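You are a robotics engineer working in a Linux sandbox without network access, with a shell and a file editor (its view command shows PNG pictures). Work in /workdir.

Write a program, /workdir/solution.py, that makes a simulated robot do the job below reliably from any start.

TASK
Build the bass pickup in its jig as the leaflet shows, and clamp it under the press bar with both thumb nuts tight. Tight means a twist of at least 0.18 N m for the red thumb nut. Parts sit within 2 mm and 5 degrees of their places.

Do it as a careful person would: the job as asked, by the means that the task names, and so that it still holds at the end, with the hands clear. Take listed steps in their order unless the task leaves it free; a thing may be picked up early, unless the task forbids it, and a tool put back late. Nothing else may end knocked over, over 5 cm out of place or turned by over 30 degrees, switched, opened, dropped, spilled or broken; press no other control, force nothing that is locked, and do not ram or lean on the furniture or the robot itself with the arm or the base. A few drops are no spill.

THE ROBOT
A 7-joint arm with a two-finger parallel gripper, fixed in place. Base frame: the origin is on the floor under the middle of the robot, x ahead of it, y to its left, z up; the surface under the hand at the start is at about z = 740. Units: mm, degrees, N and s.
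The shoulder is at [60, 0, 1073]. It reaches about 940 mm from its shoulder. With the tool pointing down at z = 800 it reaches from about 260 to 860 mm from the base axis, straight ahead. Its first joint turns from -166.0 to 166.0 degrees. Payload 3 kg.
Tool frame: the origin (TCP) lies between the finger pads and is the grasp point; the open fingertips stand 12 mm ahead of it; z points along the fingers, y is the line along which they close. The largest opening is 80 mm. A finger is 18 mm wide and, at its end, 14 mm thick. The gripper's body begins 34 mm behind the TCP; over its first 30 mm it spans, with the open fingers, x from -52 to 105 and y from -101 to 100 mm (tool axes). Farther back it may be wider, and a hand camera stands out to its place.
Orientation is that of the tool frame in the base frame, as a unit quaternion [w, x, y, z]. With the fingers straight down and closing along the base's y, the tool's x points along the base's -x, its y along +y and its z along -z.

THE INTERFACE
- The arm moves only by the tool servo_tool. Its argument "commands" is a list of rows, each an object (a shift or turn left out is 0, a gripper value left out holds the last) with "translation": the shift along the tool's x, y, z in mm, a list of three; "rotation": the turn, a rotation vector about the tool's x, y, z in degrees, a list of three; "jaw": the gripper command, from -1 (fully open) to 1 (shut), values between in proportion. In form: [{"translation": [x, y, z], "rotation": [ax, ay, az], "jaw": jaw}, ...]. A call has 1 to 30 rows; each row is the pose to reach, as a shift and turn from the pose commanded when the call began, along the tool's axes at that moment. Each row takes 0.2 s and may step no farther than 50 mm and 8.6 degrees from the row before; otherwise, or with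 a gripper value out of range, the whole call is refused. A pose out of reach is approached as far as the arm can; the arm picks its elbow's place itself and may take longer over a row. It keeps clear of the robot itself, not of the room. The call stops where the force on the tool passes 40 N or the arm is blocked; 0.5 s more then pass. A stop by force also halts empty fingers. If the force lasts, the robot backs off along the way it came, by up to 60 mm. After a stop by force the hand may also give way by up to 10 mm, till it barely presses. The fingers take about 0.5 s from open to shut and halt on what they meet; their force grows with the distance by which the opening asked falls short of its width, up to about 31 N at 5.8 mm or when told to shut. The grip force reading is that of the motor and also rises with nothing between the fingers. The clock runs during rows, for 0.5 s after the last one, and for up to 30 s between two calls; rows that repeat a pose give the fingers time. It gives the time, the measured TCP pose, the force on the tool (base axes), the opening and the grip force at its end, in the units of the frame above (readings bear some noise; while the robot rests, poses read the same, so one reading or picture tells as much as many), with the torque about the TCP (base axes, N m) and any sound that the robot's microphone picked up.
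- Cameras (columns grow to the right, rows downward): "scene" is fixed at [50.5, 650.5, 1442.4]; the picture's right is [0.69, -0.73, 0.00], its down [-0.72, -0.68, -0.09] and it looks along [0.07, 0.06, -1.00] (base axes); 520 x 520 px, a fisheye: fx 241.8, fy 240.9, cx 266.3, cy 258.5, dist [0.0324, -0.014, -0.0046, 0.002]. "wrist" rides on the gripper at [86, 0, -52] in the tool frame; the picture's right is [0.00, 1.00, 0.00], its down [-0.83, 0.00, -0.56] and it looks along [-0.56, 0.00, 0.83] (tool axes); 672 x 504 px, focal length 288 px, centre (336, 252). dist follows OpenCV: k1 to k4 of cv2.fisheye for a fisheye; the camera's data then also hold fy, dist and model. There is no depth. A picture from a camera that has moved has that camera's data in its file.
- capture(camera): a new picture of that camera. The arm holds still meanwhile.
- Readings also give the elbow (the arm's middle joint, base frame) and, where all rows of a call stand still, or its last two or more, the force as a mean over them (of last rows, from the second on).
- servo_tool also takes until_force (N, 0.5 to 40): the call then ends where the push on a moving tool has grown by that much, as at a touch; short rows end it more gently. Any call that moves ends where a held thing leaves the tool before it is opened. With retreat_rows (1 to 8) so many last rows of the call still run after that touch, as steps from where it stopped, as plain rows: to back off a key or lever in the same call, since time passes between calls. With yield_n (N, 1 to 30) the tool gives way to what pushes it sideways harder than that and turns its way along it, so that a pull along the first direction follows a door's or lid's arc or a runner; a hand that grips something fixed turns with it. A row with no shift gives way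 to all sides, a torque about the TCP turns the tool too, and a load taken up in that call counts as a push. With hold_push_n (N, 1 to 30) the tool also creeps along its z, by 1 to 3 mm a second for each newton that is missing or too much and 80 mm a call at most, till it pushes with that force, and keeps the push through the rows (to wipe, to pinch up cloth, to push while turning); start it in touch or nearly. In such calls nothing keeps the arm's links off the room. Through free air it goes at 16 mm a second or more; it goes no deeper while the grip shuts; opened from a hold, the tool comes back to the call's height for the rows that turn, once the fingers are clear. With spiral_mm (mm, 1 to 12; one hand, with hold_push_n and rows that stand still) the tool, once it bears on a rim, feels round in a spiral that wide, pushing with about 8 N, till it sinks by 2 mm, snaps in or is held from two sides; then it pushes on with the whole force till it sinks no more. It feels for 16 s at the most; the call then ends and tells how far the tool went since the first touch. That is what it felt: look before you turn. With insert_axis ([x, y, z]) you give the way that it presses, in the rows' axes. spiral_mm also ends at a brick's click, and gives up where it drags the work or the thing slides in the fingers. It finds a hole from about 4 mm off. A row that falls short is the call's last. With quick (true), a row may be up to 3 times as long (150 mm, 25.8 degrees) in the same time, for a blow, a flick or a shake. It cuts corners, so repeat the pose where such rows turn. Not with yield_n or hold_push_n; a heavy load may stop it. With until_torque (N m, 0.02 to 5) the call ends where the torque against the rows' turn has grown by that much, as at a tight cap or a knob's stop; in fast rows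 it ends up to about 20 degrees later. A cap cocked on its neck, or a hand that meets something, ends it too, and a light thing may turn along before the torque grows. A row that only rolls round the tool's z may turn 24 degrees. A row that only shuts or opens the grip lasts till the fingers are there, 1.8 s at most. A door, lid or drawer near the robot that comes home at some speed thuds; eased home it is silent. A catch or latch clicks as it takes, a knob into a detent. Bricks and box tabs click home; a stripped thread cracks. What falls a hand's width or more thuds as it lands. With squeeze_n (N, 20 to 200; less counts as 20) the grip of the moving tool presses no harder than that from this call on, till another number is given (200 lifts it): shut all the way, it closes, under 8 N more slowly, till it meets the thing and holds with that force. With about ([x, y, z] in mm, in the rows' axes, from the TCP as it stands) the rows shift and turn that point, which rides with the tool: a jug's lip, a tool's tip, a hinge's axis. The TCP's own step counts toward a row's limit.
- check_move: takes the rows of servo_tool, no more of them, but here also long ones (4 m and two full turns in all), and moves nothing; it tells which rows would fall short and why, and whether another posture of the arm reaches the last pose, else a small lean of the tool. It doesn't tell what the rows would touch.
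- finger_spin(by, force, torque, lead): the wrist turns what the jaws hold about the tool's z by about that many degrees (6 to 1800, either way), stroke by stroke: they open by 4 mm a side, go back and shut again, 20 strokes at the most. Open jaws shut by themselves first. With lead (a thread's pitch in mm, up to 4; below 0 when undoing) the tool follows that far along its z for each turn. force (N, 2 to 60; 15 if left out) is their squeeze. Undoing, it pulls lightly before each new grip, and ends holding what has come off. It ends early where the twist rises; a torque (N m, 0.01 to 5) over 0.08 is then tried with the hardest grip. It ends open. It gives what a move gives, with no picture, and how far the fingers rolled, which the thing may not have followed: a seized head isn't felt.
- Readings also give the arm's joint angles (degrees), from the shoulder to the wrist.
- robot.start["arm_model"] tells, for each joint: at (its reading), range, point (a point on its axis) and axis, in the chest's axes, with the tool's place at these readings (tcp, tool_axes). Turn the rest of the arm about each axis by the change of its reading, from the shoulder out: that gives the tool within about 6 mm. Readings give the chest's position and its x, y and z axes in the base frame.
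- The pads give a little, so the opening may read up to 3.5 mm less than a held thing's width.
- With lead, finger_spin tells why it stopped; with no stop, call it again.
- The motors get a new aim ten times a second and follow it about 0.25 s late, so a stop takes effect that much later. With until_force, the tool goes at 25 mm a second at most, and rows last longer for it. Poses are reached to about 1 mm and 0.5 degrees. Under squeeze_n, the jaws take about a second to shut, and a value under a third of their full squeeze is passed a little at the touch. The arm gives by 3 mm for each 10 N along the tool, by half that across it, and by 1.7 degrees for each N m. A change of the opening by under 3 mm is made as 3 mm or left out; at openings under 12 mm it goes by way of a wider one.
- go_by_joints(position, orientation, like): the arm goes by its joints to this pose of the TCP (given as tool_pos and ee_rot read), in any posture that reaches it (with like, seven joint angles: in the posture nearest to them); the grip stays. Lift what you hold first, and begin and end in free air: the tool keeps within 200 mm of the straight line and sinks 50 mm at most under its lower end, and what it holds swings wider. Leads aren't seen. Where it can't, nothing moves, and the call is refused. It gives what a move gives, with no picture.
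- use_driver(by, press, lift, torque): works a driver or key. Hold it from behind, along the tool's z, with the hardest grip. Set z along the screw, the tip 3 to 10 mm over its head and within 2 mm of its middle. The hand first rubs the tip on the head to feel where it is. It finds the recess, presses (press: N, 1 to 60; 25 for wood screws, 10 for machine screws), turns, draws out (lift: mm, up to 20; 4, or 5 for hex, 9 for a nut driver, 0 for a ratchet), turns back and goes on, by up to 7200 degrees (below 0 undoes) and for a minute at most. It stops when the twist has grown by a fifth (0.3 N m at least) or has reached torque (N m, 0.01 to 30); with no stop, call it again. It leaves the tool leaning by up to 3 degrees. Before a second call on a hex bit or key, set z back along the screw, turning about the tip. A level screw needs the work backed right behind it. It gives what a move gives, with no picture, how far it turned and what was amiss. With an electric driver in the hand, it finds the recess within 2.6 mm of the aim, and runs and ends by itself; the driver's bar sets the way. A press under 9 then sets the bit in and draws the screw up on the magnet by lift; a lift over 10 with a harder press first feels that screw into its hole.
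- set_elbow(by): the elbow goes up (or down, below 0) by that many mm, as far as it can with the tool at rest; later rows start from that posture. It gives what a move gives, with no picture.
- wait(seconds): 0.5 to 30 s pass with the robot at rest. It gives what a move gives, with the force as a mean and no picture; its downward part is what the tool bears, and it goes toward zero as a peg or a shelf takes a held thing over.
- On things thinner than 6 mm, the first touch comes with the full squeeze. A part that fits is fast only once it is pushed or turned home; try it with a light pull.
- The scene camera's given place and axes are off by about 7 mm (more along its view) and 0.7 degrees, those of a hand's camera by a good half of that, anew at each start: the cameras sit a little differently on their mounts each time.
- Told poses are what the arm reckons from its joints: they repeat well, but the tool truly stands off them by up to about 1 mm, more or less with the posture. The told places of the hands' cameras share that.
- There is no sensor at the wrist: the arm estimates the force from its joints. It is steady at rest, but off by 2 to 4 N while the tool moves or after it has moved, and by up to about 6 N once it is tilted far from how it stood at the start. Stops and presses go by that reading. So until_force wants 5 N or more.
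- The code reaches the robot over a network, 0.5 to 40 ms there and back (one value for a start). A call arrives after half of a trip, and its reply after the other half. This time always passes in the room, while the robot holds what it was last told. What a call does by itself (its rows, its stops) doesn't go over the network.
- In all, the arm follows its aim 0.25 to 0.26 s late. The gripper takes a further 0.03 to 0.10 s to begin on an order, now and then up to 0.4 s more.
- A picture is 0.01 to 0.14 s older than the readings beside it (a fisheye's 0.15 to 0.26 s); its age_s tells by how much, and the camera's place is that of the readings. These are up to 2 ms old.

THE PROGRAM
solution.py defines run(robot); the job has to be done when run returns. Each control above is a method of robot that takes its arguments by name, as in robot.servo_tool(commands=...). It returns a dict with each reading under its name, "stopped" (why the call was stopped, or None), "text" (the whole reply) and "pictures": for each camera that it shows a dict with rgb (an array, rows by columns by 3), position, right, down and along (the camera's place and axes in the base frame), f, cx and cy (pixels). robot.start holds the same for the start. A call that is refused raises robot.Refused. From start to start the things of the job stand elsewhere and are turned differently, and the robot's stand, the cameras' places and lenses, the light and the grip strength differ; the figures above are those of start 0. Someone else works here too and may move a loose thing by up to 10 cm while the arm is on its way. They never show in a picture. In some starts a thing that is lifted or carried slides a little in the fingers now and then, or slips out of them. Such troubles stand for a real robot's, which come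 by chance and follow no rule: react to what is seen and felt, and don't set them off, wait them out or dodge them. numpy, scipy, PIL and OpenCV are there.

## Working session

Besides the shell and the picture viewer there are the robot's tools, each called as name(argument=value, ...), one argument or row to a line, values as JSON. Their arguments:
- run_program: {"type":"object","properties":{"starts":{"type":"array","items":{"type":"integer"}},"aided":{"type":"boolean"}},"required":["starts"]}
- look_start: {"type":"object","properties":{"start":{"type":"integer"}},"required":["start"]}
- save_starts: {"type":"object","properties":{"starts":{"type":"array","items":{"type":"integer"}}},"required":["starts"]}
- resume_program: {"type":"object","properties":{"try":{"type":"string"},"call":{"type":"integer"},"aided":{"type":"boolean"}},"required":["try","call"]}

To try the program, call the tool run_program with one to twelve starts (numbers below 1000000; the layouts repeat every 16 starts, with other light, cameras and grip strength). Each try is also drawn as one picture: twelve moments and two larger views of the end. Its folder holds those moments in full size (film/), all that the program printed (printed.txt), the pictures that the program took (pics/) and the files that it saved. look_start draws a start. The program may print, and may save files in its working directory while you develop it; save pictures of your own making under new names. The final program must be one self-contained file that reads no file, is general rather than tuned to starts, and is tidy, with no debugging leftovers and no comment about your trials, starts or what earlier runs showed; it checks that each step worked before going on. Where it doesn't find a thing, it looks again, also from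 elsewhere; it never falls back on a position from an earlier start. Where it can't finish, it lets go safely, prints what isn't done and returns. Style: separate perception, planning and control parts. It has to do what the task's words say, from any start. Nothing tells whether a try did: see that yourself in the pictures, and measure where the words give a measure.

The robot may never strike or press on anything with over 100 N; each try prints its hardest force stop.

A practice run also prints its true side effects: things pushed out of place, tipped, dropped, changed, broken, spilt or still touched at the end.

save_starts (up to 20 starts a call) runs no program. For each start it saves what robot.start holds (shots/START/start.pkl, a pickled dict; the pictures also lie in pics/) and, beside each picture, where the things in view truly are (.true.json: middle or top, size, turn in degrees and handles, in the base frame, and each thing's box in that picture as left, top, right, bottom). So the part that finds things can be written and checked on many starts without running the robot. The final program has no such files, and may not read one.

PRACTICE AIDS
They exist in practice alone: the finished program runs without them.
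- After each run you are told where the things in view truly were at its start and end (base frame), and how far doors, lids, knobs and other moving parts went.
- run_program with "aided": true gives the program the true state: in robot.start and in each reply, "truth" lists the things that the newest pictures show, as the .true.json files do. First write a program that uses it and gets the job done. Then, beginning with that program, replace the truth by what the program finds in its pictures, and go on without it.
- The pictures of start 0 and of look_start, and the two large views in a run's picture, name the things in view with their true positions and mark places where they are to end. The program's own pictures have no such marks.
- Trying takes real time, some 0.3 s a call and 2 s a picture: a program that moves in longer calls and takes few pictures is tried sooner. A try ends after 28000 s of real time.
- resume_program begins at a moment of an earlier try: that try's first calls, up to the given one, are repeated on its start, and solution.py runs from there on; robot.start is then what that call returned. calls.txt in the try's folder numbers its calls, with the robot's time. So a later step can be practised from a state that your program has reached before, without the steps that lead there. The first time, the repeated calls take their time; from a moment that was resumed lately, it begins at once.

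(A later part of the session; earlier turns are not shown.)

```bash
cd /workdir; cat src/00_head.py src/10_fit.py
```

```text
"""Builds a bass pickup in its jig and clamps it under the press bar.

Order of work (from the leaflet): baseplate, two coils, eight rod magnets, cover, press bar, two thumb nuts.
The file has five parts: geometry and shapes, perception, planning, control, and the job itself.
Lengths are in mm, angles in degrees; a pose is a 4 x 4 matrix in the base frame unless said otherwise.
"""
import functools
import heapq
import itertools
import math
from dataclasses import dataclass, field

import cv2
import numpy as np
from scipy import ndimage
from scipy.spatial.transform import Rotation


# ======================================================================================================================
# Geometry and shapes
# ======================================================================================================================

def frame(position=(0, 0, 0), axes=None):
    pose = np.eye(4)
    pose[:3, 3] = position
    if axes is not None:
        pose[:3, :3] = axes
    return pose


def shift(x=0.0, y=0.0, z=0.0):
    return frame((x, y, z))


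def turn(x=0.0, y=0.0, z=0.0):
    """The turn by this rotation vector."""
    return frame(axes=cv2.Rodrigues(np.radians([x, y, z]))[0])


def level(x, y, z, yaw=0.0):
    return shift(x, y, z) @ turn(z=yaw)


def inverse(pose):
    return frame(-pose[:3, :3].T @ pose[:3, 3], pose[:3, :3].T)


def apply(pose, points):
    return np.asarray(points, float) @ pose[:3, :3].T + pose[:3, 3]


def nudged(pose, step):
    """The pose shifted by step[:3] and turned by step[3:] along its own axes."""
    return pose @ shift(*step[:3]) @ turn(*step[3:])


def step_between(a, b):
    """The step for which nudged(a, step) is b."""
    local = inverse(a) @ b
    return np.r_[local[:3, 3], np.degrees(Rotation.from_matrix(local[:3, :3]).as_rotvec())]


def distance(a, b):
    return float(np.linalg.norm(a[:3, 3] - b[:3, 3]))


def yaw_of(pose):
    return math.degrees(math.atan2(pose[1, 0], pose[0, 0]))


def tilt_of(pose):
    return math.degrees(math.acos(np.clip(pose[2, 2], -1, 1)))


def wrap(angle, period=360.0):
    return (angle + period / 2) % period - period / 2


def facing_like(pose, other):
    """The pose, or the same turned end for end, whichever is nearer to the other."""
    return pose if pose[:3, 0] @ other[:3, 0] >= 0 else pose @ turn(z=180)


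def heading(angle):
    return np.array([math.cos(math.radians(angle)), math.sin(math.radians(angle)), 0.0])


def unit(vectors):
    return vectors / np.maximum(np.linalg.norm(vectors, axis=-1, keepdims=True), 1e-9)


def box(x, y, z):
    """A box as its two opposite corners, from three (from, to) pairs."""
    return np.sort(np.array([x, y, z], float), axis=1).T


def slab(half_x, half_y, z0, z1, x=0.0, y=0.0):
    return box((x - half_x, x + half_x), (y - half_y, y + half_y), (z0, z1))


def corners(a_box):
    return np.array(list(itertools.product(*a_box.T)))


BRIGHTER, DARKER, BLUER, UNKNOWN = (0.58, 0.58, 0.58), (-0.58, -0.58, -0.58), (-1, 0, 0), (0, 0, 0)


@dataclass
class Wall:
    """Sample points of an upright wall. Its upper and lower borders show as edges in a picture."""
    xy: np.ndarray
    outward: np.ndarray
    z0: float
    z1: float
    contrast: tuple = UNKNOWN     # how the colour inside differs from that outside
    crease: bool = True           # whether the border between two visible faces shows
    capped: bool = False          # whether another wall stands for its upper border
    circle: tuple = None          # (x, y, radius) of a round wall


def straight(a, b, z0, z1, pitch=4.0, **options):
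    """A flat wall from a to b whose outside lies on the right."""
    a, b = np.array(a, float), np.array(b, float)
    count = max(2, round(np.linalg.norm(b - a) / pitch))
    along = unit(b - a)
    xy = a + (b - a) * (np.arange(count)[:, None] + 0.5) / count
    return Wall(xy, np.tile([along[1], -along[0]], (count, 1)), z0, z1, **options)


def rectangle(half_x, half_y, trim, z0, z1, pitch=4.0, **options):
    x, y = half_x - trim, half_y - trim
    sides = [((-x, -half_y), (x, -half_y)), ((half_x, -y), (half_x, y)),
             ((x, half_y), (-x, half_y)), ((-half_x, y), (-half_x, -y))]
    return [straight(a, b, z0, z1, min(pitch, math.dist(a, b) / 6), **options) for a, b in sides]


def cylinder(x, y, radius, z0, z1, count=24, **options):
    outward = np.array([heading(360 * k / count)[:2] for k in range(count)]).reshape(-1, 2)
    return Wall([x, y] + radius * outward, outward, z0, z1, circle=(x, y, radius), **options)


def hole(x, y, radius, z, count=12):
    rim = cylinder(x, y, radius, z, z, count)
    return Wall(rim.xy, -rim.outward, z, z, BRIGHTER)


@dataclass(eq=False)
class Shape:
    """What a kind of thing looks like and the room it takes. Its origin is the middle of its foot."""
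    name: str
    walls: list
    boxes: list
    round: bool = False
    roughness: float = 0.0        # how far the true outline strays from the walls

    @property
    def half(self):
        return self.boxes[0][1, :2]

    @property
    def height(self):
        return self.boxes[0][1, 2]


TABLE_Z = 740.0
JIG_HEIGHT = 16.4
ROW_Y = 11.2                      # the two coils lie this far to each side of the middle
BORE_X = (-28.5, -9.5, 9.5, 28.5)
PIN_X = 38.5
PIN_TOP = 12.0
STUD_X = 68.0
SLEEVE_TOP = 22.1
STUD_TOP = 45.2
SIDES = (1, -1)
PINS = [(a * PIN_X, b * ROW_Y) for a in SIDES for b in SIDES]
BORES = [(x, b * ROW_Y) for b in SIDES for x in BORE_X]


def fence_walls():
    """The blue fence round the nest: two U-shaped halves."""
    x, y, thick, gap, trim = 47.45, 25.95, 4.85, 16.5, 1.2
    ring = [(gap, y + thick), (gap, y), (x, y), (x, -y), (gap, -y), (gap, -y - thick),
            (x + thick, -y - thick), (x + thick, y + thick)]
    walls = []
    for side in SIDES:
        points = side * np.array(ring)
        for a, b in zip(points, np.roll(points, -1, axis=0)):
            inset = trim * unit(b - a)
            walls.append(straight(a + inset, b - inset, 0, 2.25, contrast=BLUER, crease=False))
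    return walls


JIG = Shape('jig', fence_walls(),
            [slab(90, 43, -JIG_HEIGHT, 0), slab(106, 12, -JIG_HEIGHT, -8)]
            + [slab(7, 7, 0, SLEEVE_TOP, s * STUD_X) for s in SIDES]
            + [slab(3, 3, SLEEVE_TOP, STUD_TOP, s * STUD_X) for s in SIDES])
PLATE = Shape('baseplate',
              rectangle(46.95, 25.4, 1.5, 0.1, 2.7) + [cylinder(x, y, 1.5, 3.5, 10, 0) for x, y in PINS],
              [slab(47.1, 25.55, 0, 2.9)] + [slab(1.5, 1.5, 2.9, PIN_TOP, x, y) for x, y in PINS])
COIL = Shape('coil',
             rectangle(43.4, 10.75, 6, 14, 14, 6) + [hole(x, 0, 4.95, 14, 18) for x in BORE_X]
             + [hole(s * PIN_X, 0, 1.8, 14, 8) for s in SIDES],
             [slab(43.4, 10.8, 0, 14)])
MAGNET = Shape('magnet', [cylinder(0, 0, 4.75, 0.7, 18.3, 32), cylinder(0, 0, 4.05, 19, 19, 32)],
               [slab(4.75, 4.75, 0, 19)], round=True)
# From afar a magnet shows as a bright dot on a dark stalk or, when it has fallen over, as a bright stroke.
STANDING_MAGNET = Shape('magnet',
                        [cylinder(0, 0, 4.55, 18.6, 18.6, 32, contrast=BRIGHTER),
                         cylinder(0, 0, 4.75, 0.5, 17.5, contrast=DARKER, crease=False, capped=True)],
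                        MAGNET.boxes, round=True, roughness=0.1)
LYING_MAGNET = Shape('magnet', rectangle(9, 3.2, 0.5, 7, 7, contrast=BRIGHTER), [slab(9.5, 4.75, 0, 9.5)], roughness=0.8)
COVER = Shape('cover',
              rectangle(46.15, 24.65, 5, 0, 16, 6) + [hole(x, y, 5.2, 16) for x, y in BORES],
              [slab(46.2, 24.7, 0, 16)])
BAR = Shape('press bar',
            rectangle(81.95, 18, 5, 0, 12, 6) + [hole(s * STUD_X, 0, 3.6, 12, 16) for s in SIDES],
            [slab(82, 18, 0, 12)])
NUT = Shape('thumb nut', [cylinder(0, 0, 12.4, 5.3, 14.6, 48), hole(0, 0, 3.2, 15, 24)],
            [slab(13, 13, 0, 15)], round=True, roughness=0.3)
HOLDER = Shape('magnet holder',
               rectangle(72, 38, 4, 0, 16.5, 6) + [hole(x, s * 20, 5.2, 16.5) for x in (-54, -18, 18, 54) for s in SIDES],
               [slab(72, 38, 0, 17)])
REST = Shape('plate rest',
             [straight((-25 * s, -20 * s), (25 * s, -20 * s), 0, 3.5) for s in SIDES]
             + [straight(s * np.array(a), s * np.array(b), 0, 11, 3) for s in SIDES
                for a, b in (((34, -19), (34, 19)), ((27, -20), (33, -20)), ((33, 20), (27, 20)))],
             [slab(34, 20, 0, 3.5)] + [slab(4, 20, 0, 11, s * 30) for s in SIDES])
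LEAFLET_SLOPE = turn(x=54)
LEAFLET_FOOT = Shape('leaflet', [straight((-210, 0), (210, 0), 1, 1, contrast=BRIGHTER)], [slab(210, 1, 0, 1)])
LEAFLET = Shape('leaflet',
                [straight(a, b, 0, 0, 8, contrast=BRIGHTER)
                 for a, b in itertools.pairwise([(-210, 200), (-210, 0), (210, 0), (210, 200)])],
                [box((-212, 212), (0, 330), (-8, 2))])
PARTS = (PLATE, COIL, MAGNET, COVER, BAR, NUT)


@dataclass(eq=False)
class Thing:
    shape: Shape
    pose: np.ndarray

    def solids(self):
        return [(self.pose, a_box) for a_box in self.shape.boxes]


def solids_of(things):
    return [solid for thing in things for solid in thing.solids()]


def finger_boxes(opening):
    """The two fingers in the tool frame, in steps from their tips to the hand."""
    steps = [(9.0, 0, 14.3, -5, 12), (10, 6, 18, -13, -5), (10, 8, 23, -23, -13), (11, 8, 27, -46, -23)]
    return [box((-x, x), (side * (opening / 2 + y0), side * (opening / 2 + y1)), (z0, z1))
            for x, y0, y1, z0, z1 in steps for side in SIDES]


FINGERTIP = 12.0
HAND_BOXES = [box((-33, 33), (-102, 102), (-100, -34)), box((-52, 0), (-60, 60), (-100, -48)),
              box((30, 96), (-26, 26), (-100, -46)), box((30, 108), (-26, 26), (-100, -60)),
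              box((-55, 55), (-55, 55), (-260, -100))]


class Room:
    """A set of solid boxes, to be kept clear of."""

    def __init__(self, solids):
        poses = np.array([pose for pose, _ in solids])
        boxes = np.array([a_box for _, a_box in solids])
        self.axes = poses[:, :3, :3].transpose(0, 2, 1)
        self.middles = poses[:, :3, 3] + np.einsum('nij,nj->ni', poses[:, :3, :3], boxes.mean(1))
        self.halves = (boxes[:, 1] - boxes[:, 0]) / 2

    def clearance(self, other, enough=30.0):
        """The least gap between the two sets, by separating axes; below zero where they overlap."""
        apart = other.middles[None] - self.middles[:, None]
        sizes = np.linalg.norm(self.halves, axis=1)[:, None] + np.linalg.norm(other.halves, axis=1)
        i, j = np.nonzero(np.linalg.norm(apart, axis=2) < sizes + enough)
        if not len(i):
            return enough
        a, b = self.axes[i], other.axes[j]
        crossed = np.cross(a[:, :, None], b[:, None]).reshape(-1, 9, 3)
        axes = unit(np.concatenate([a, b, crossed], axis=1))
        gaps = (np.abs(axes @ apart[i, j][..., None]) - np.abs(axes @ a.transpose(0, 2, 1)) @ self.halves[i][..., None]
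                - np.abs(axes @ b.transpose(0, 2, 1)) @ other.halves[j][..., None])
        gaps[np.linalg.norm(axes, axis=2) < 0.5] = -np.inf
        return min(enough, float(gaps.max(1).min()))


def hand_solids(tool, opening):
    return [(tool, part) for part in finger_boxes(opening) + HAND_BOXES]


def swept_hand(opening):
    """The boxes, in the tool frame, that the hand may fill at this or any smaller opening."""
    return [box(part[:, 0], (-part[1, 1], part[1, 1]), part[:, 2]) for part in finger_boxes(opening)[::2]] + HAND_BOXES


def lowest_point(solids):
    return min(apply(pose, corners(a_box))[:, 2].min() for pose, a_box in solids)


# ======================================================================================================================
# Perception
# ======================================================================================================================

CAMERA_MOUNT = frame((86.0, 0.0, -52.5), np.array([[0, 1, 0], [-0.8272, 0, -0.5619], [-0.5619, 0, 0.8272]]).T)
MOUNT_SPREAD = np.array([4, 4, 7, 0.6, 0.6, 0.6])
PROFILE_STEP = 0.5                # pixels between the samples across an edge


class Camera:
    """The wrist camera's place on the tool. All views share it, so a better estimate serves older views too."""

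    def __init__(self):
        self.mount = CAMERA_MOUNT.copy()


class View:
    """A wrist picture with the state of the hand that took it."""

    def __init__(self, picture, tool, opening, camera):
        self.image = np.asarray(picture['rgb'], np.float32)
        self.focal = picture['f']
        self.centre = np.array([picture['cx'], picture['cy']]) - 0.5
        self.tool, self.opening, self.camera = tool, opening, camera

    @property
    def eye(self):
        return self.tool @ self.camera.mount

    def project(self, points):
        local = apply(inverse(self.eye), points)
        return local[..., :2] / np.maximum(local[..., 2:], 1e-3) * self.focal + self.centre

    def on_plane(self, pixels, z):
        """Where the rays through these pixels reach the height z."""
        pixels = np.asarray(pixels, float)
        rays = np.concatenate([(pixels - self.centre) / self.focal, np.ones_like(pixels[..., :1])], -1)
        rays = rays @ self.eye[:3, :3].T
        return self.eye[:3, 3] + rays * (z - self.eye[2, 3]) / np.minimum(rays[..., 2:], -1e-3)

    def sample(self, pixels, image=None, smooth=cv2.INTER_LINEAR):
        grid = np.asarray(pixels, np.float32)
        image = self.image if image is None else image
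        if grid.ndim == 2:
            return self.sample(grid[None], image, smooth)[0]
        return cv2.remap(image, grid[..., 0], grid[..., 1], smooth, borderMode=cv2.BORDER_REPLICATE)

    def shows(self, points, solids=(), margin=0.6):
        """Which points lie inside the picture, hidden neither by the hand nor by the given solids."""
        pixels = self.project(points)
        seen = np.all((pixels > 4) & (pixels < np.array(self.image.shape[1::-1]) - 5), axis=-1)
        hand = [(self.tool, part) for part in finger_boxes(self.opening) + HAND_BOXES[:1]]
        for pose, (low, high) in hand + list(solids):
            to_box = inverse(pose)
            start = apply(to_box, self.eye[:3, 3])
            rays = apply(to_box, points) - start + 1e-9
            a, b = (low - margin - start) / rays, (high + margin - start) / rays
            enter, leave = np.minimum(a, b).max(-1), np.maximum(a, b).min(-1)
            seen &= (enter > leave) | (enter > 1) | (leave < 0)
        return seen


def visible_edges(shape, eye, focal):
    """Edge points of a shape seen from eye (in the shape's frame): places, directions, outward sides, contrasts."""
    found = []

    def add(xy, z, along, outward, contrast):
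        count = len(xy)
        found.append(np.c_[xy, np.broadcast_to(z, count), np.broadcast_to(along, (count, 3)),
                           np.broadcast_to(outward, (count, 2)), np.zeros(count), np.tile(contrast, (count, 1))])

    for wall in shape.walls:
        if len(wall.xy):
            along = np.c_[-wall.outward[:, 1], wall.outward[:, 0], np.zeros(len(wall.xy))]
            ahead = ((eye[:2] - wall.xy) * wall.outward).sum(1)
            facing = ahead > 0
            wide = ahead * (wall.z1 - wall.z0) * focal / (eye @ eye) > 2.5
            for z, face_seen in ((wall.z1, eye[2] > wall.z1), (wall.z0, eye[2] < wall.z0))[wall.capped:]:
                if wall.z0 == wall.z1:
                    add(wall.xy, z, along, wall.outward, wall.contrast)
                    break
                outline = facing != face_seen
                add(wall.xy[outline], z, along[outline], wall.outward[outline], wall.contrast)
                if face_seen and wall.crease:
                    add(wall.xy[wide], z, along[wide], wall.outward[wide], UNKNOWN)
        if wall.circle:
            middle, radius = np.array(wall.circle[:2]), wall.circle[2]
            away = np.linalg.norm(eye[:2] - middle)
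            count = min(10, int((wall.z1 - wall.z0) * away * focal / (eye @ eye) / 2))
            if away > radius and count:
                heights = wall.z0 + (wall.z1 - wall.z0) * (np.arange(count) + 0.5) / count
                bearing = math.degrees(math.atan2(*(eye[:2] - middle)[::-1]))
                for side in SIDES:
                    outward = heading(bearing + side * math.degrees(math.acos(radius / away)))[:2]
                    add(np.tile(middle + radius * outward, (count, 1)), heights, (0, 0, 1), outward, wall.contrast)
    return np.hsplit(np.vstack(found), 4)


class Edges:
    """The edge points of a thing in one view, and how strong an edge the picture has near each of them."""

    def __init__(self, view, shape, pose, solids):
        self.view = view
        points, along, outward, contrast = visible_edges(shape, apply(inverse(pose), view.eye[:3, 3]), view.focal)
        seen = view.shows(apply(pose, points), solids)
        self.share = seen.mean()
        self.points, self.contrast = points[seen], contrast[seen]
        self.pixels = self.at(pose)
        self.along = unit(self.at(pose, 0.1 * along[seen]) - self.pixels)
        across = self.along[:, ::-1] * [1, -1]
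        facing_out = ((self.at(pose, 0.1 * outward[seen]) - self.pixels) * across).sum(1) > 0
        self.across = np.where(facing_out[:, None], across, -across)
        self.slope = np.stack([self.offsets(nudged(pose, 0.01 * axis)) / 0.01 for axis in np.eye(6)], 1)
        self.scale = view.focal / distance(view.eye, pose)

    def at(self, pose, beside=0.0):
        return self.view.project(apply(pose, self.points + beside))

    def offsets(self, pose):
        """How far each point moves across its edge, in pixels, when the thing is at that pose."""
        return ((self.at(pose) - self.pixels) * self.across).sum(1)

    def strengths(self, reach):
        """The edge strength for each point at offsets from -reach to reach samples."""
        steps = np.arange(-reach - 4, reach + 5) * PROFILE_STEP
        line = self.pixels[:, None] + steps[:, None] * self.across[:, None]
        profile = sum(self.view.sample(line + side * self.along[:, None], smooth=cv2.INTER_CUBIC) for side in (-1, 0, 1))
        fall = -ndimage.gaussian_filter1d(profile / 3, 1.3, axis=1, order=1)[:, 4:-4] / PROFILE_STEP
        signed = np.maximum((fall * self.contrast[:, None]).sum(2), 0)
        return np.where(self.contrast.any(1)[:, None], signed, np.linalg.norm(fall, axis=2) / math.sqrt(3))


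def saturated(strength):
    """Edge strength mapped to 0..1, so that a faint clear edge counts nearly as much as a glaring one."""
    return strength ** 2 / (strength ** 2 + 4.0 ** 2)


def nearest_peaks(strength, expected, width):
    """For each profile, the offset (pixels) and strength of its most likely edge near the expected offset."""
    offsets = (np.arange(strength.shape[1]) - strength.shape[1] // 2) * PROFILE_STEP
    left, middle, right = strength[:, :-2], strength[:, 1:-1], strength[:, 2:]
    peaks = np.where((middle >= left) & (middle > right), middle, 0)
    best = np.argmax(np.sqrt(peaks) * np.exp(-0.5 * ((offsets[1:-1] - expected[:, None]) / width) ** 2), axis=1)
    rows = np.arange(len(best))
    a, b, c = left[rows, best], middle[rows, best], right[rows, best]
    fraction = np.clip(0.5 * (a - c) / np.minimum(a - 2 * b + c, -1e-6), -0.5, 0.5)
    return offsets[best + 1] + fraction * PROFILE_STEP, peaks[rows, best]


def search_step(edges, spread):
    """The step, within about three spreads, that lays the most points on edges: an annealed random search."""
    slope = np.vstack([e.slope for e in edges]) * spread / PROFILE_STEP
    typical = np.linalg.norm(slope, axis=1)
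    reach = int(min(3 * typical.max(), 160)) + 6
    strength = saturated(np.vstack([e.strengths(reach) for e in edges]))
    strength -= 0.5 * ndimage.uniform_filter1d(strength, 15, axis=1)
    rows = np.arange(len(slope))
    random = np.random.default_rng(0)
    best = np.zeros((1, 6))
    for size in (1.2, 0.4, 0.15, 0.06):
        tries = np.vstack([best, best[random.integers(len(best), size=1500)] + size * random.normal(size=(1500, 6))])
        blurred = ndimage.gaussian_filter1d(strength, 0.5 + 0.12 * size * np.median(typical), axis=1)
        columns = np.clip(np.rint(tries @ slope.T).astype(int) + reach, 0, 2 * reach)
        score = blurred[rows, columns].mean(1) - 0.002 * (tries ** 2).sum(1)
        best = tries[np.argsort(-score)[:30]]
    return best[0] * spread


@dataclass
class Fit:
    pose: np.ndarray
    quality: float = 0.0          # the share of the visible edge points that lie on an edge of the picture
    share: float = 0.0            # the share of the edge points that are visible
    matches: list = field(default_factory=list)


def fit_pose(shape, guess, views, spread, solids=(), search=True):
    """Fits a shape to the edges in the views. spread tells how far the guess may be off along its six axes."""
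    spread = np.maximum(np.array(spread, float), 1e-3)
    pose, fit = guess, Fit(guess)
    for width in ((None,) if search else ()) + (1.6, 1.1):
        edges = [e for e in (Edges(view, shape, pose, solids) for view in views) if len(e.points) >= 8]
        if not edges:
            return Fit(guess)
        if width is None:
            pose = nudged(pose, search_step(edges, spread))
            continue
        slope = np.vstack([e.slope for e in edges])
        strength = np.vstack([e.strengths(9) for e in edges])
        rough = np.concatenate([np.full(len(e.points), shape.roughness * e.scale) for e in edges])
        drift, step = step_between(guess, pose), np.zeros(6)
        for _ in range(4):
            offset, peak = nearest_peaks(strength, slope @ step, width + rough[:, None])
            tolerance = 0.4 * width + rough
            weight = saturated(peak) / (1 + ((offset - slope @ step) / tolerance) ** 2) ** 2 / (0.8 + rough) ** 2
            step = np.linalg.solve(slope.T * weight @ slope + np.diag(spread ** -2),
                                   slope.T @ (weight * offset) - drift / spread ** 2)
        pose = nudged(pose, step)
        agree = saturated(peak) * (np.abs(offset - slope @ step) < 0.7 + 1.5 * rough)
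        cuts = np.cumsum([len(e.points) for e in edges])[:-1]
        fit = Fit(pose, float(agree.mean()), max(e.share for e in edges),
                  list(zip(edges, np.split(offset, cuts), np.split(weight, cuts))))
    return fit
```

```bash
cd /workdir; cat src/20_find.py src/25_things.py src/30_reach.py
```

```text
MAP_PITCH = 2                     # mm between the cells of an edge map
CLEAR_ROWS = 325                  # the fingers hide nothing above this row of a picture
SIGHT = 480.0                     # farther from the camera, small things are too coarse to tell


def edge_map(views, area, z, contrast):
    """The edges at height z within area (two corners), from all views together.

    Each cell holds the direction of the change toward contrast, and the doubled direction of any change. Edges at
    other heights fall on different cells in different views, and so fade.
    """
    low, high = np.floor(area[0]), np.floor(area[1])
    size = (high - low).astype(int) // MAP_PITCH * MAP_PITCH
    total = np.zeros((size[1], size[0], 5), np.float32)
    for view in views:
        first = np.clip(view.eye[:2, 3] - SIGHT - low, 0, size).astype(int)
        last = np.clip(view.eye[:2, 3] + SIGHT - low, 0, size).astype(int)
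        if np.any(last - first < 8):
            continue
        x, y = np.meshgrid(*(np.arange(a, b, dtype=np.float32) for a, b in zip(first, last)))
        to_eye = (inverse(view.eye) @ shift(*low, z)).astype(np.float32)
        right, down, depth = (row[0] * x + row[1] * y + row[3] for row in to_eye[:3])
        away = np.sqrt(right ** 2 + down ** 2 + depth ** 2)
        u, v = (a / np.maximum(depth, 1) * view.focal + float(c) for a, c in zip((right, down), view.centre))
        weight = (u > 3) & (u < view.image.shape[1] - 4) & (v > 3) & (v < CLEAR_ROWS) & (away < SIGHT)
        weight = weight * np.minimum(250 / away, 1.3) ** 4
        top = np.log(cv2.GaussianBlur(view.sample(np.dstack([u, v])), (0, 0), 0.8) + 25)
        gx, gy = cv2.Sobel(top, -1, 1, 0, scale=1 / 8), cv2.Sobel(top, -1, 0, 1, scale=1 / 8)
        sx, sy = gx @ np.float32(contrast), gy @ np.float32(contrast)
        xx, yy, xy = (gx * gx) @ np.ones(3, np.float32), (gy * gy) @ np.ones(3, np.float32), (gx * gy) @ np.ones(3, np.float32)
        signed, doubled = weight / np.sqrt(sx * sx + sy * sy + 0.06 ** 2), weight / (xx + yy + 0.05 ** 2)
        total[first[1]:last[1], first[0]:last[0]] += np.dstack([sx * signed, sy * signed, (xx - yy) * doubled, 2 * xy * doubled, weight])
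    return cv2.resize(total[..., :4] / (total[..., 4:] + 0.03), tuple(size // MAP_PITCH), interpolation=cv2.INTER_AREA), low


def top_pattern(walls, yaw, half):
    """What the upper borders of the walls look like in an edge map."""
    pattern = np.zeros((2 * half + 1, 2 * half + 1, 4), np.float32)
    axes = turn(z=yaw)[:2, :2]
    for wall in walls:
        spots, (nx, ny) = wall.xy @ axes.T / MAP_PITCH + half, axes @ wall.outward.T
        zero = np.zeros_like(nx)
        values = np.c_[-nx, -ny, zero, zero] if any(wall.contrast) else np.c_[zero, zero, nx * nx - ny * ny, 2 * nx * ny]
        for corner in itertools.product((0, 1), repeat=2):
            cells = np.floor(spots).astype(int) + corner
            np.add.at(pattern, (cells[:, 1], cells[:, 0]), values * np.prod(1 - np.abs(spots - cells), axis=1)[:, None])
    return pattern / sum(len(wall.xy) for wall in walls)


def likely_poses(shape, views, area, foot_z, count, contrast=BRIGHTER, yaws=(0, 180)):
    """The level poses in the area at which the shape's top matches the views best."""
    walls = [wall for wall in shape.walls if len(wall.xy) and not wall.capped]
    radius = max(np.linalg.norm(wall.xy, axis=1).max() for wall in walls)
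    half = int(radius / MAP_PITCH) + 2
    top_z = foot_z + np.average([wall.z1 for wall in walls], weights=[len(wall.xy) for wall in walls])
    edges, low = edge_map(views, area + np.array([[-1], [1]]) * half * MAP_PITCH, top_z, contrast)
    best, best_yaw = -1.0, 0.0
    for yaw in np.arange(*yaws, 360 if shape.round else math.degrees(4 / radius)):
        score = cv2.matchTemplate(edges, top_pattern(walls, yaw, half), cv2.TM_CCORR)
        best, best_yaw = np.maximum(best, score), np.where(score > best, yaw, best_yaw)
    rows, columns = np.nonzero((best == ndimage.maximum_filter(best, 7)) & (best > 0.08))
    order = np.argsort(-best[rows, columns])[:count]
    return [(float(best[r, c]), level(*(low + (np.array([c, r]) + half + 0.25) * MAP_PITCH), foot_z, best_yaw[r, c]))
            for r, c in zip(rows[order], columns[order])]


def best_views(views, shape, pose, count, solids=()):
    """The nearest views that show a good part of this thing's top."""
    spots = apply(pose, corners(slab(*0.7 * shape.half, shape.height, shape.height)))
    showing = [view for view in views if distance(view.eye, pose) < SIGHT and view.shows(spots, solids).mean() >= 0.5]
    return sorted(showing, key=lambda view: distance(view.eye, pose))[:count]


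def square(point, half):
    return np.array([point[:2] - half, point[:2] + half])


def fit_jig(view, near=None):
    """The jig as one view shows it, told by its blue fence, or None."""
    area = square(view.on_plane((view.centre[0], CLEAR_ROWS / 2), TABLE_Z), 280) if near is None else square(near[:3, 3], 30)
    for score, pose in likely_poses(JIG, [view], area, TABLE_Z + JIG_HEIGHT, 1, contrast=(-0.7, 0, 0.7)):
        fit = fit_pose(JIG, pose, [view], (2, 2, 6, 0.5, 0.5, 2), Thing(JIG, pose).solids()[2:])
        if score > 0.25 and fit.quality > 0.75 and fit.share > 0.6:
            return fit
    return None


def calibrate(camera, views, jig):
    """Finds the camera's true place on the tool from views of the jig from several sides. Gives the jig's pose."""
    fits = [fit_jig(view, jig) for view in views]
    jig = level(*jig[:2, 3], TABLE_Z + JIG_HEIGHT, yaw_of(jig))
    for _ in range(2):
        fits = [fit for fit in fits if fit and fit.quality > 0.75]
        if len(fits) < 4:
            return None
        start, mount = jig, camera.mount

        def misfit(steps):
            camera.mount = nudged(mount, steps[6:])
            pose = nudged(start, steps[:6])
            seen = []
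            for fit in fits:
                edges, offset, weight = fit.matches[0]
                found = edges.pixels + offset[:, None] * edges.across
                moved = edges.at(facing_like(pose, fit.pose))
                seen.append(0.15 * np.sqrt(weight) * ((moved - found) * edges.across).sum(1))
            expected = np.r_[pose[2, :2] / 0.001, (pose[2, 3] - TABLE_Z - JIG_HEIGHT) / 0.8,
                             step_between(CAMERA_MOUNT, camera.mount) / MOUNT_SPREAD]
            return np.concatenate(seen + [expected])

        steps = np.zeros(12)
        for _ in range(4):
            now = misfit(steps)
            slope = np.stack([(misfit(steps + 0.01 * axis) - now) / 0.01 for axis in np.eye(12)], 1)
            steps -= np.linalg.lstsq(slope, now, rcond=None)[0]
        misfit(steps)
        jig = nudged(start, steps[:6])
        fits = [fit_pose(JIG, jig, [view], (1, 1, 1, 0.3, 0.3, 0.4), Thing(JIG, jig).solids()[2:]) for view in views]
    return level(*jig[:3, 3], yaw_of(jig))


def find_leaflet(views, jig, table_z):
    """The leaflet that leans back behind the jig, told by its long white lower edge, or None."""
    facing = facing_like(jig, turn(z=bearing_of(jig) - 90))
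    yaws = yaw_of(facing) + np.array([-25, 25])
    for score, foot in likely_poses(LEAFLET_FOOT, views, square(apply(facing, (0, 170, 0)), 190), table_z + 4, 1, yaws=yaws):
        if score > 0.2:
            pose, near = foot @ LEAFLET_SLOPE, best_views(views, LEAFLET_FOOT, foot, 6)
            pose = fit_pose(LEAFLET, pose, near, (1, 2, 2, 0.5, 0.3, 0.6)).pose
            along = np.arange(-420.0, 421.0, 4.0)
            margin = apply(pose, [(x, 6, 0) for x in along])
            white = sum(view.shows(margin) * np.sign(view.sample(view.project(margin)).min(1) - 135) for view in views)
            middle = along[np.argmax(ndimage.uniform_filter1d(np.tanh(white / 2), 105, mode='constant'))]
            return Thing(LEAFLET, fit_pose(LEAFLET, pose @ shift(middle), near, (4, 1, 1, 0.5, 0.3, 0.4)).pose)
    return None


def colours(shape, pose, view, solids=()):
    """Colours on a thing's top and on the table round it, or None where too little of them shows."""
    (half_x, half_y), rim = shape.half, shape.walls[0]
    grid = np.array(list(itertools.product(np.linspace(-0.8, 0.8, 15), np.linspace(-0.7, 0.7, 7)))) * [half_x, half_y]
    if shape.round:
        grid = grid[np.linalg.norm(grid, axis=1) < 0.75 * half_x]
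    for wall in shape.walls[1:]:
        if wall.z0 == wall.z1 and any(wall.contrast):
            grid = grid[np.ptp(wall.xy[:, 0]) / 2 + 1.5 < np.linalg.norm(grid - wall.xy.mean(0), axis=1)]
    top = apply(pose, np.c_[grid, np.full(len(grid), rim.z1)])
    ring = np.array([heading(angle) for angle in range(0, 360, 8)])
    ring = apply(pose, ring / np.abs(ring).max(1, keepdims=True) * [half_x + 9, half_y + 9, 0])
    top, ring = top[view.shows(top, solids)], ring[view.shows(ring, list(solids) + Thing(shape, pose).solids(), 1.5)]
    if len(top) < 0.4 * len(grid) or len(ring) < 10:
        return None
    return view.sample(view.project(top)), view.sample(view.project(ring))


@dataclass
class Appearance:
    """One way in which a kind of thing shows from afar."""
    shape: Shape
    tint: tuple                   # ranges of its top's brightness, redness and yellowness, as log ratios to the bench
    outline: Shape = None         # what stands for it in the search, where that is not its own shape
    within: np.ndarray = field(default_factory=shift)   # its pose in the frame of that outline
    least_score: float = 0.25


STEEL = ((0.1, 1.6), (-0.1, 0.1), (-0.1, 0.12))
APPEARANCES = [Appearance(HOLDER, ((0.4, 1.2), (0.05, 0.3), (0.15, 0.45))),
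               Appearance(COVER, ((0.5, 1.6), (-0.12, 0.12), (-0.1, 0.25))),
               Appearance(BAR, ((-0.3, 0.7), (0.15, 0.6), (0.05, 0.4))),
               Appearance(PLATE, ((0.1, 1.6), (-0.15, 0.3), (0.1, 0.9))),
               Appearance(REST, ((0.3, 1.0), (0.05, 0.3), (0.15, 0.45))),
               Appearance(NUT, ((-0.4, 0.8), (0.4, 1.5), (-0.1, 0.3))),
               Appearance(COIL, ((-0.8, 0.4), (-0.1, 0.12), (-0.1, 0.12))),
               Appearance(MAGNET, STEEL, LYING_MAGNET, shift(-9.5, 0, 4.75) @ turn(y=90), least_score=0.5),
               Appearance(MAGNET, STEEL, STANDING_MAGNET)]
STOCK = {HOLDER: 1, REST: 1, PLATE: 1, COIL: 2, MAGNET: 8, COVER: 1, BAR: 1, NUT: 2}
BENCH_AREA = np.array([[-100.0, -620.0], [1020.0, 940.0]])


def has_tint(shape, tint, pose, views, solids):
    """Whether the top of a thing at this pose has that tint."""
    samples = [found for found in (colours(shape, pose, view, solids) for view in views) if found]
    if not samples:
        return False
    red, green, blue = np.median([np.log(np.median(top, 0) + 10) - np.log(np.median(ring, 0) + 10)
                                  for top, ring in samples], axis=0)
    return all(low < value < high for value, (low, high) in zip(((red + green + blue) / 3, red - green, green - blue), tint))


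def resting_spread(shape, pose, spread):
    """How far a thing at rest may be off along its six axes, if it may be off by spread along the bench."""
    if tilt_of(pose) > 80:
        return 0.3, spread, spread, 3 * spread, 0, 0
    if tilt_of(pose) > 3:
        return spread, spread, 1, 1.5, 1, 0 if shape.round else spread
    return spread, spread, 0.3, 0, 0, 0 if shape.round else spread


def fit_resting(shape, guess, views, solids):
    """Fits a thing that lies flat on the bench or, where that fits much better, propped up on something."""
    flat = fit_pose(shape, guess, views, resting_spread(shape, guess, 1.5), solids)
    if shape.round or shape not in PARTS or flat.quality > 0.8:
        return flat
    fits = []
    for way in (heading(angle)[:2] for angle in range(0, 360, 45)):
        raised = guess @ shift(z=7) @ turn(*way * math.degrees(7 / (np.abs(way) @ shape.half[::-1])))
        fit = fit_pose(shape, raised, views, (2, 2, 2, 3, 2, 2), solids)
        heights = apply(fit.pose, corners(slab(*shape.half, 0, 0)))[:, 2] - guess[2, 3]
        if abs(heights.min()) < 2.5 and np.ptp(heights) > 8:
            fits.append(fit)
    best = max(fits, key=lambda fit: fit.quality, default=flat)
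    return best if best.quality > flat.quality + 0.15 else flat


def has_room(thing, others):
    """Whether the core of the thing lies outside all the others."""
    core = [(thing.pose, slab(*thing.shape.half / 2, 0.5, thing.shape.height))]
    return Room(core).clearance(Room(solids_of(others))) > 0


def find_things(appearance, views, area, foot_z, others, count):
    """Up to count things of this appearance in the area, the clearest first, none of them inside one of the others."""
    found, outline = [], appearance.outline or appearance.shape
    for score, guess in likely_poses(outline, views, area, foot_z, 3 * count + 20):
        if score < appearance.least_score or len(found) == count:
            break
        solids = solids_of(others + found)
        near = best_views(views, outline, guess, 3, solids)
        if has_tint(outline, appearance.tint, guess, near, solids):
            fit = fit_resting(outline, guess, near, solids)
            thing = Thing(appearance.shape, fit.pose @ appearance.within)
            thing.score, thing.q = score, fit.quality
            if fit.quality > 0.35 and has_room(thing, others + found):
                found.append(thing)
    return found


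def fit_hold(held, view, sway):
    """How a part lies in the tool frame, or None if the view doesn't show it. It may have slid or swivelled."""
    shape, spin = held.shape, 0 if held.shape.round else 0.8
    near = fit_pose(shape, view.tool @ held.pose, [view], (0.8 * sway, 0.4, 0.3 * sway, 0.7 * sway, 1.2 * sway, spin))
    fits = [fit_pose(shape, view.tool @ shift(z=6) @ turn(y=angle) @ shift(z=-6) @ held.pose, [view], (2.5, 0.5, 2.5, 2, 3, spin))
            for angle in (0, 8, -8, 16, -16, 26, -26) if near.quality < 0.65]
    best = max([near] + fits, key=lambda fit: fit.quality + 0.15 * (fit is near))
    return inverse(view.tool) @ best.pose if best.quality > 0.3 else None


class Bench:
    """What is known of the things on the bench."""

    def __init__(self, jig, leaflet):
        self.jig = Thing(JIG, facing_like(jig, turn(z=bearing_of(jig) + 45)))
        self.table_z = jig[2, 3] - JIG_HEIGHT
        self.fixed, self.built, self.loose = [self.jig, leaflet], [], []

    def things(self, without=None):
        return [thing for thing in self.fixed + self.built + self.loose if thing is not without]

    def lying_about(self, shape):
        return [thing for thing in self.loose if thing.shape is shape]

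    def missing(self, shape):
        return STOCK[shape] - sum(thing.shape is shape for thing in self.things())

    def outline(self):
        """A polygon that is sure to lie on the bench, since things stand at all its corners."""
        feet = [apply(thing.pose, corners(thing.shape.boxes[0]))[:, :2] for thing in [self.jig] + self.loose]
        return cv2.convexHull(np.vstack(feet).astype(np.float32))

    def refit(self, thing, views, spread=2.0):
        """Sharpens a thing's pose from these views. Tells whether they show it there."""
        shape, solids = thing.shape, solids_of(self.things(thing))
        near = best_views(views, shape, thing.pose, 3, solids)
        fit = fit_pose(shape, thing.pose, near, resting_spread(shape, thing.pose, spread), solids)
        if fit.quality > 0.3:
            thing.pose = fit.pose
        return fit.quality > 0.3

    def update(self, views, area):
        """Finds the loose things in the area anew, as far as the views show it."""
        shown = [thing for thing in self.loose if np.all((thing.pose[:2, 3] > area[0]) & (thing.pose[:2, 3] < area[1]))
                 and best_views(views, thing.shape, thing.pose, 1)]
        self.loose = [thing for thing in self.loose if thing not in shown]
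        for appearance in APPEARANCES:
            if self.missing(appearance.shape):
                self.loose += find_things(appearance, views, area, self.table_z, self.things(), self.missing(appearance.shape))
        for thing in shown:
            if self.missing(thing.shape) and has_room(thing, self.things()) and self.refit(thing, views, 1.0):
                self.loose.append(thing)


# ======================================================================================================================
# Planning
# ======================================================================================================================

SHOULDER = np.array([60.0, 0.0, 1073.0])
UPPER_ARM, FOREARM, ELBOW_OFFSET = 316.0, 384.0, 82.5
WRIST_BEHIND, WRIST_ASIDE = 207.0, 88.0
POINT_DOWN = turn(y=180)
ROW_SHIFT, ROW_TURN = 40.0, 7.5   # the longest steps that a row is given


def pointing_down(position, yaw=0.0, lean=0.0):
    """A tool pose. The camera looks toward yaw; lean swings the fingers that way too."""
    return level(*position, yaw) @ turn(y=-lean) @ POINT_DOWN


def looking_at(point, yaw, lean, away):
    """The tool pose that has this point in the middle of the picture, that far from the camera."""
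    tool = pointing_down((0, 0, 0), yaw, lean)
    return shift(*(point - apply(tool @ CAMERA_MOUNT, (0, 0, away)))) @ tool


def radius_of(pose):
    return math.dist(pose[:2, 3], SHOULDER[:2])


def bearing_of(pose):
    return math.degrees(math.atan2(pose[1, 3] - SHOULDER[1], pose[0, 3] - SHOULDER[0]))


def around_base(bearing, radius, z):
    return np.r_[SHOULDER[:2], z] + radius * heading(bearing)


def arm_joints(tool, slack=2.0):
    """The joint angles for a tool pose with the elbow straight up, or None where the arm doesn't get there at ease."""
    upper, fore = math.hypot(UPPER_ARM, ELBOW_OFFSET), math.hypot(FOREARM, ELBOW_OFFSET)
    along, forearm = tool[:3, 2], turn(z=bearing_of(tool)) @ turn(y=90)
    for _ in range(6):
        x, y, z = along @ forearm[:3, :3]
        twist = math.atan(y / (x + math.copysign(0.01, x)))
        bend = math.atan2(x * math.cos(twist) + y * math.sin(twist), z)
        hand = forearm @ turn(z=math.degrees(twist)) @ turn(y=math.degrees(bend))
        wrist = tool[:3, 3] - WRIST_BEHIND * along + WRIST_ASIDE * hand[:3, 0] - SHOULDER
        span = min(max(math.hypot(*wrist), 100), upper + fore - 1e-6)
        swing, slope = math.atan2(wrist[1], wrist[0]), math.atan2(math.hypot(*wrist[:2]), wrist[2])
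        lift = slope - math.acos((upper ** 2 + span ** 2 - fore ** 2) / (2 * upper * span)) - math.asin(ELBOW_OFFSET / upper)
        dip = slope + math.acos((fore ** 2 + span ** 2 - upper ** 2) / (2 * fore * span)) + math.asin(ELBOW_OFFSET / fore)
        forearm = turn(z=math.degrees(swing)) @ turn(y=math.degrees(dip))
    joints = np.r_[np.degrees([swing, lift, 0, dip - lift, twist, bend]), wrap(yaw_of(inverse(hand) @ tool) + 45) - 45]
    at_ease = (span < upper + fore - slack and joints[1] < 96 and joints[3] < 171 and abs(joints[4]) < 65
               and -28 < joints[5] < 160 and -195 < joints[6] < 105)
    return joints if at_ease else None


def to_polar(tool):
    """A tool pose as the arm likes to move: bearing, radius, height, lean sideways, lean inward, spin."""
    local = turn(z=-bearing_of(tool)) @ tool @ POINT_DOWN
    lean = unit(np.cross([0, 0, 1], local[:3, 2])) * tilt_of(local)
    spin = yaw_of(turn(*-lean) @ local)
    return np.array([bearing_of(tool), radius_of(tool), tool[2, 3], lean[0], lean[1], wrap(spin - 45) + 45])


def from_polar(polar):
    return level(*around_base(*polar[:3]), polar[0]) @ turn(*polar[3:5]) @ turn(z=polar[5]) @ POINT_DOWN


def line(a, b, pace=ROW_SHIFT):
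    """Poses on the straight way from a to b, at most pace apart."""
    step = step_between(a, b)
    count = max(1, math.ceil(np.linalg.norm(step[:3]) / pace), math.ceil(np.linalg.norm(step[3:]) / ROW_TURN))
    return [nudged(a, step * k / count) for k in range(1, count + 1)]


def sweep(a, b, pace=ROW_SHIFT):
    """Poses on the way round the base from a to b, both in polar form."""
    change = b - a
    length = np.linalg.norm([math.radians(change[0]) * max(a[1], b[1]), change[1], change[2]])
    angle = abs(change[0] + change[5]) + np.linalg.norm(change[3:5]) + abs(change[0]) * 0.3
    count = math.ceil(max(length / pace, angle / ROW_TURN) - 1e-6)
    return [from_polar(a + change * k / count) for k in range(1, count + 1)]
```

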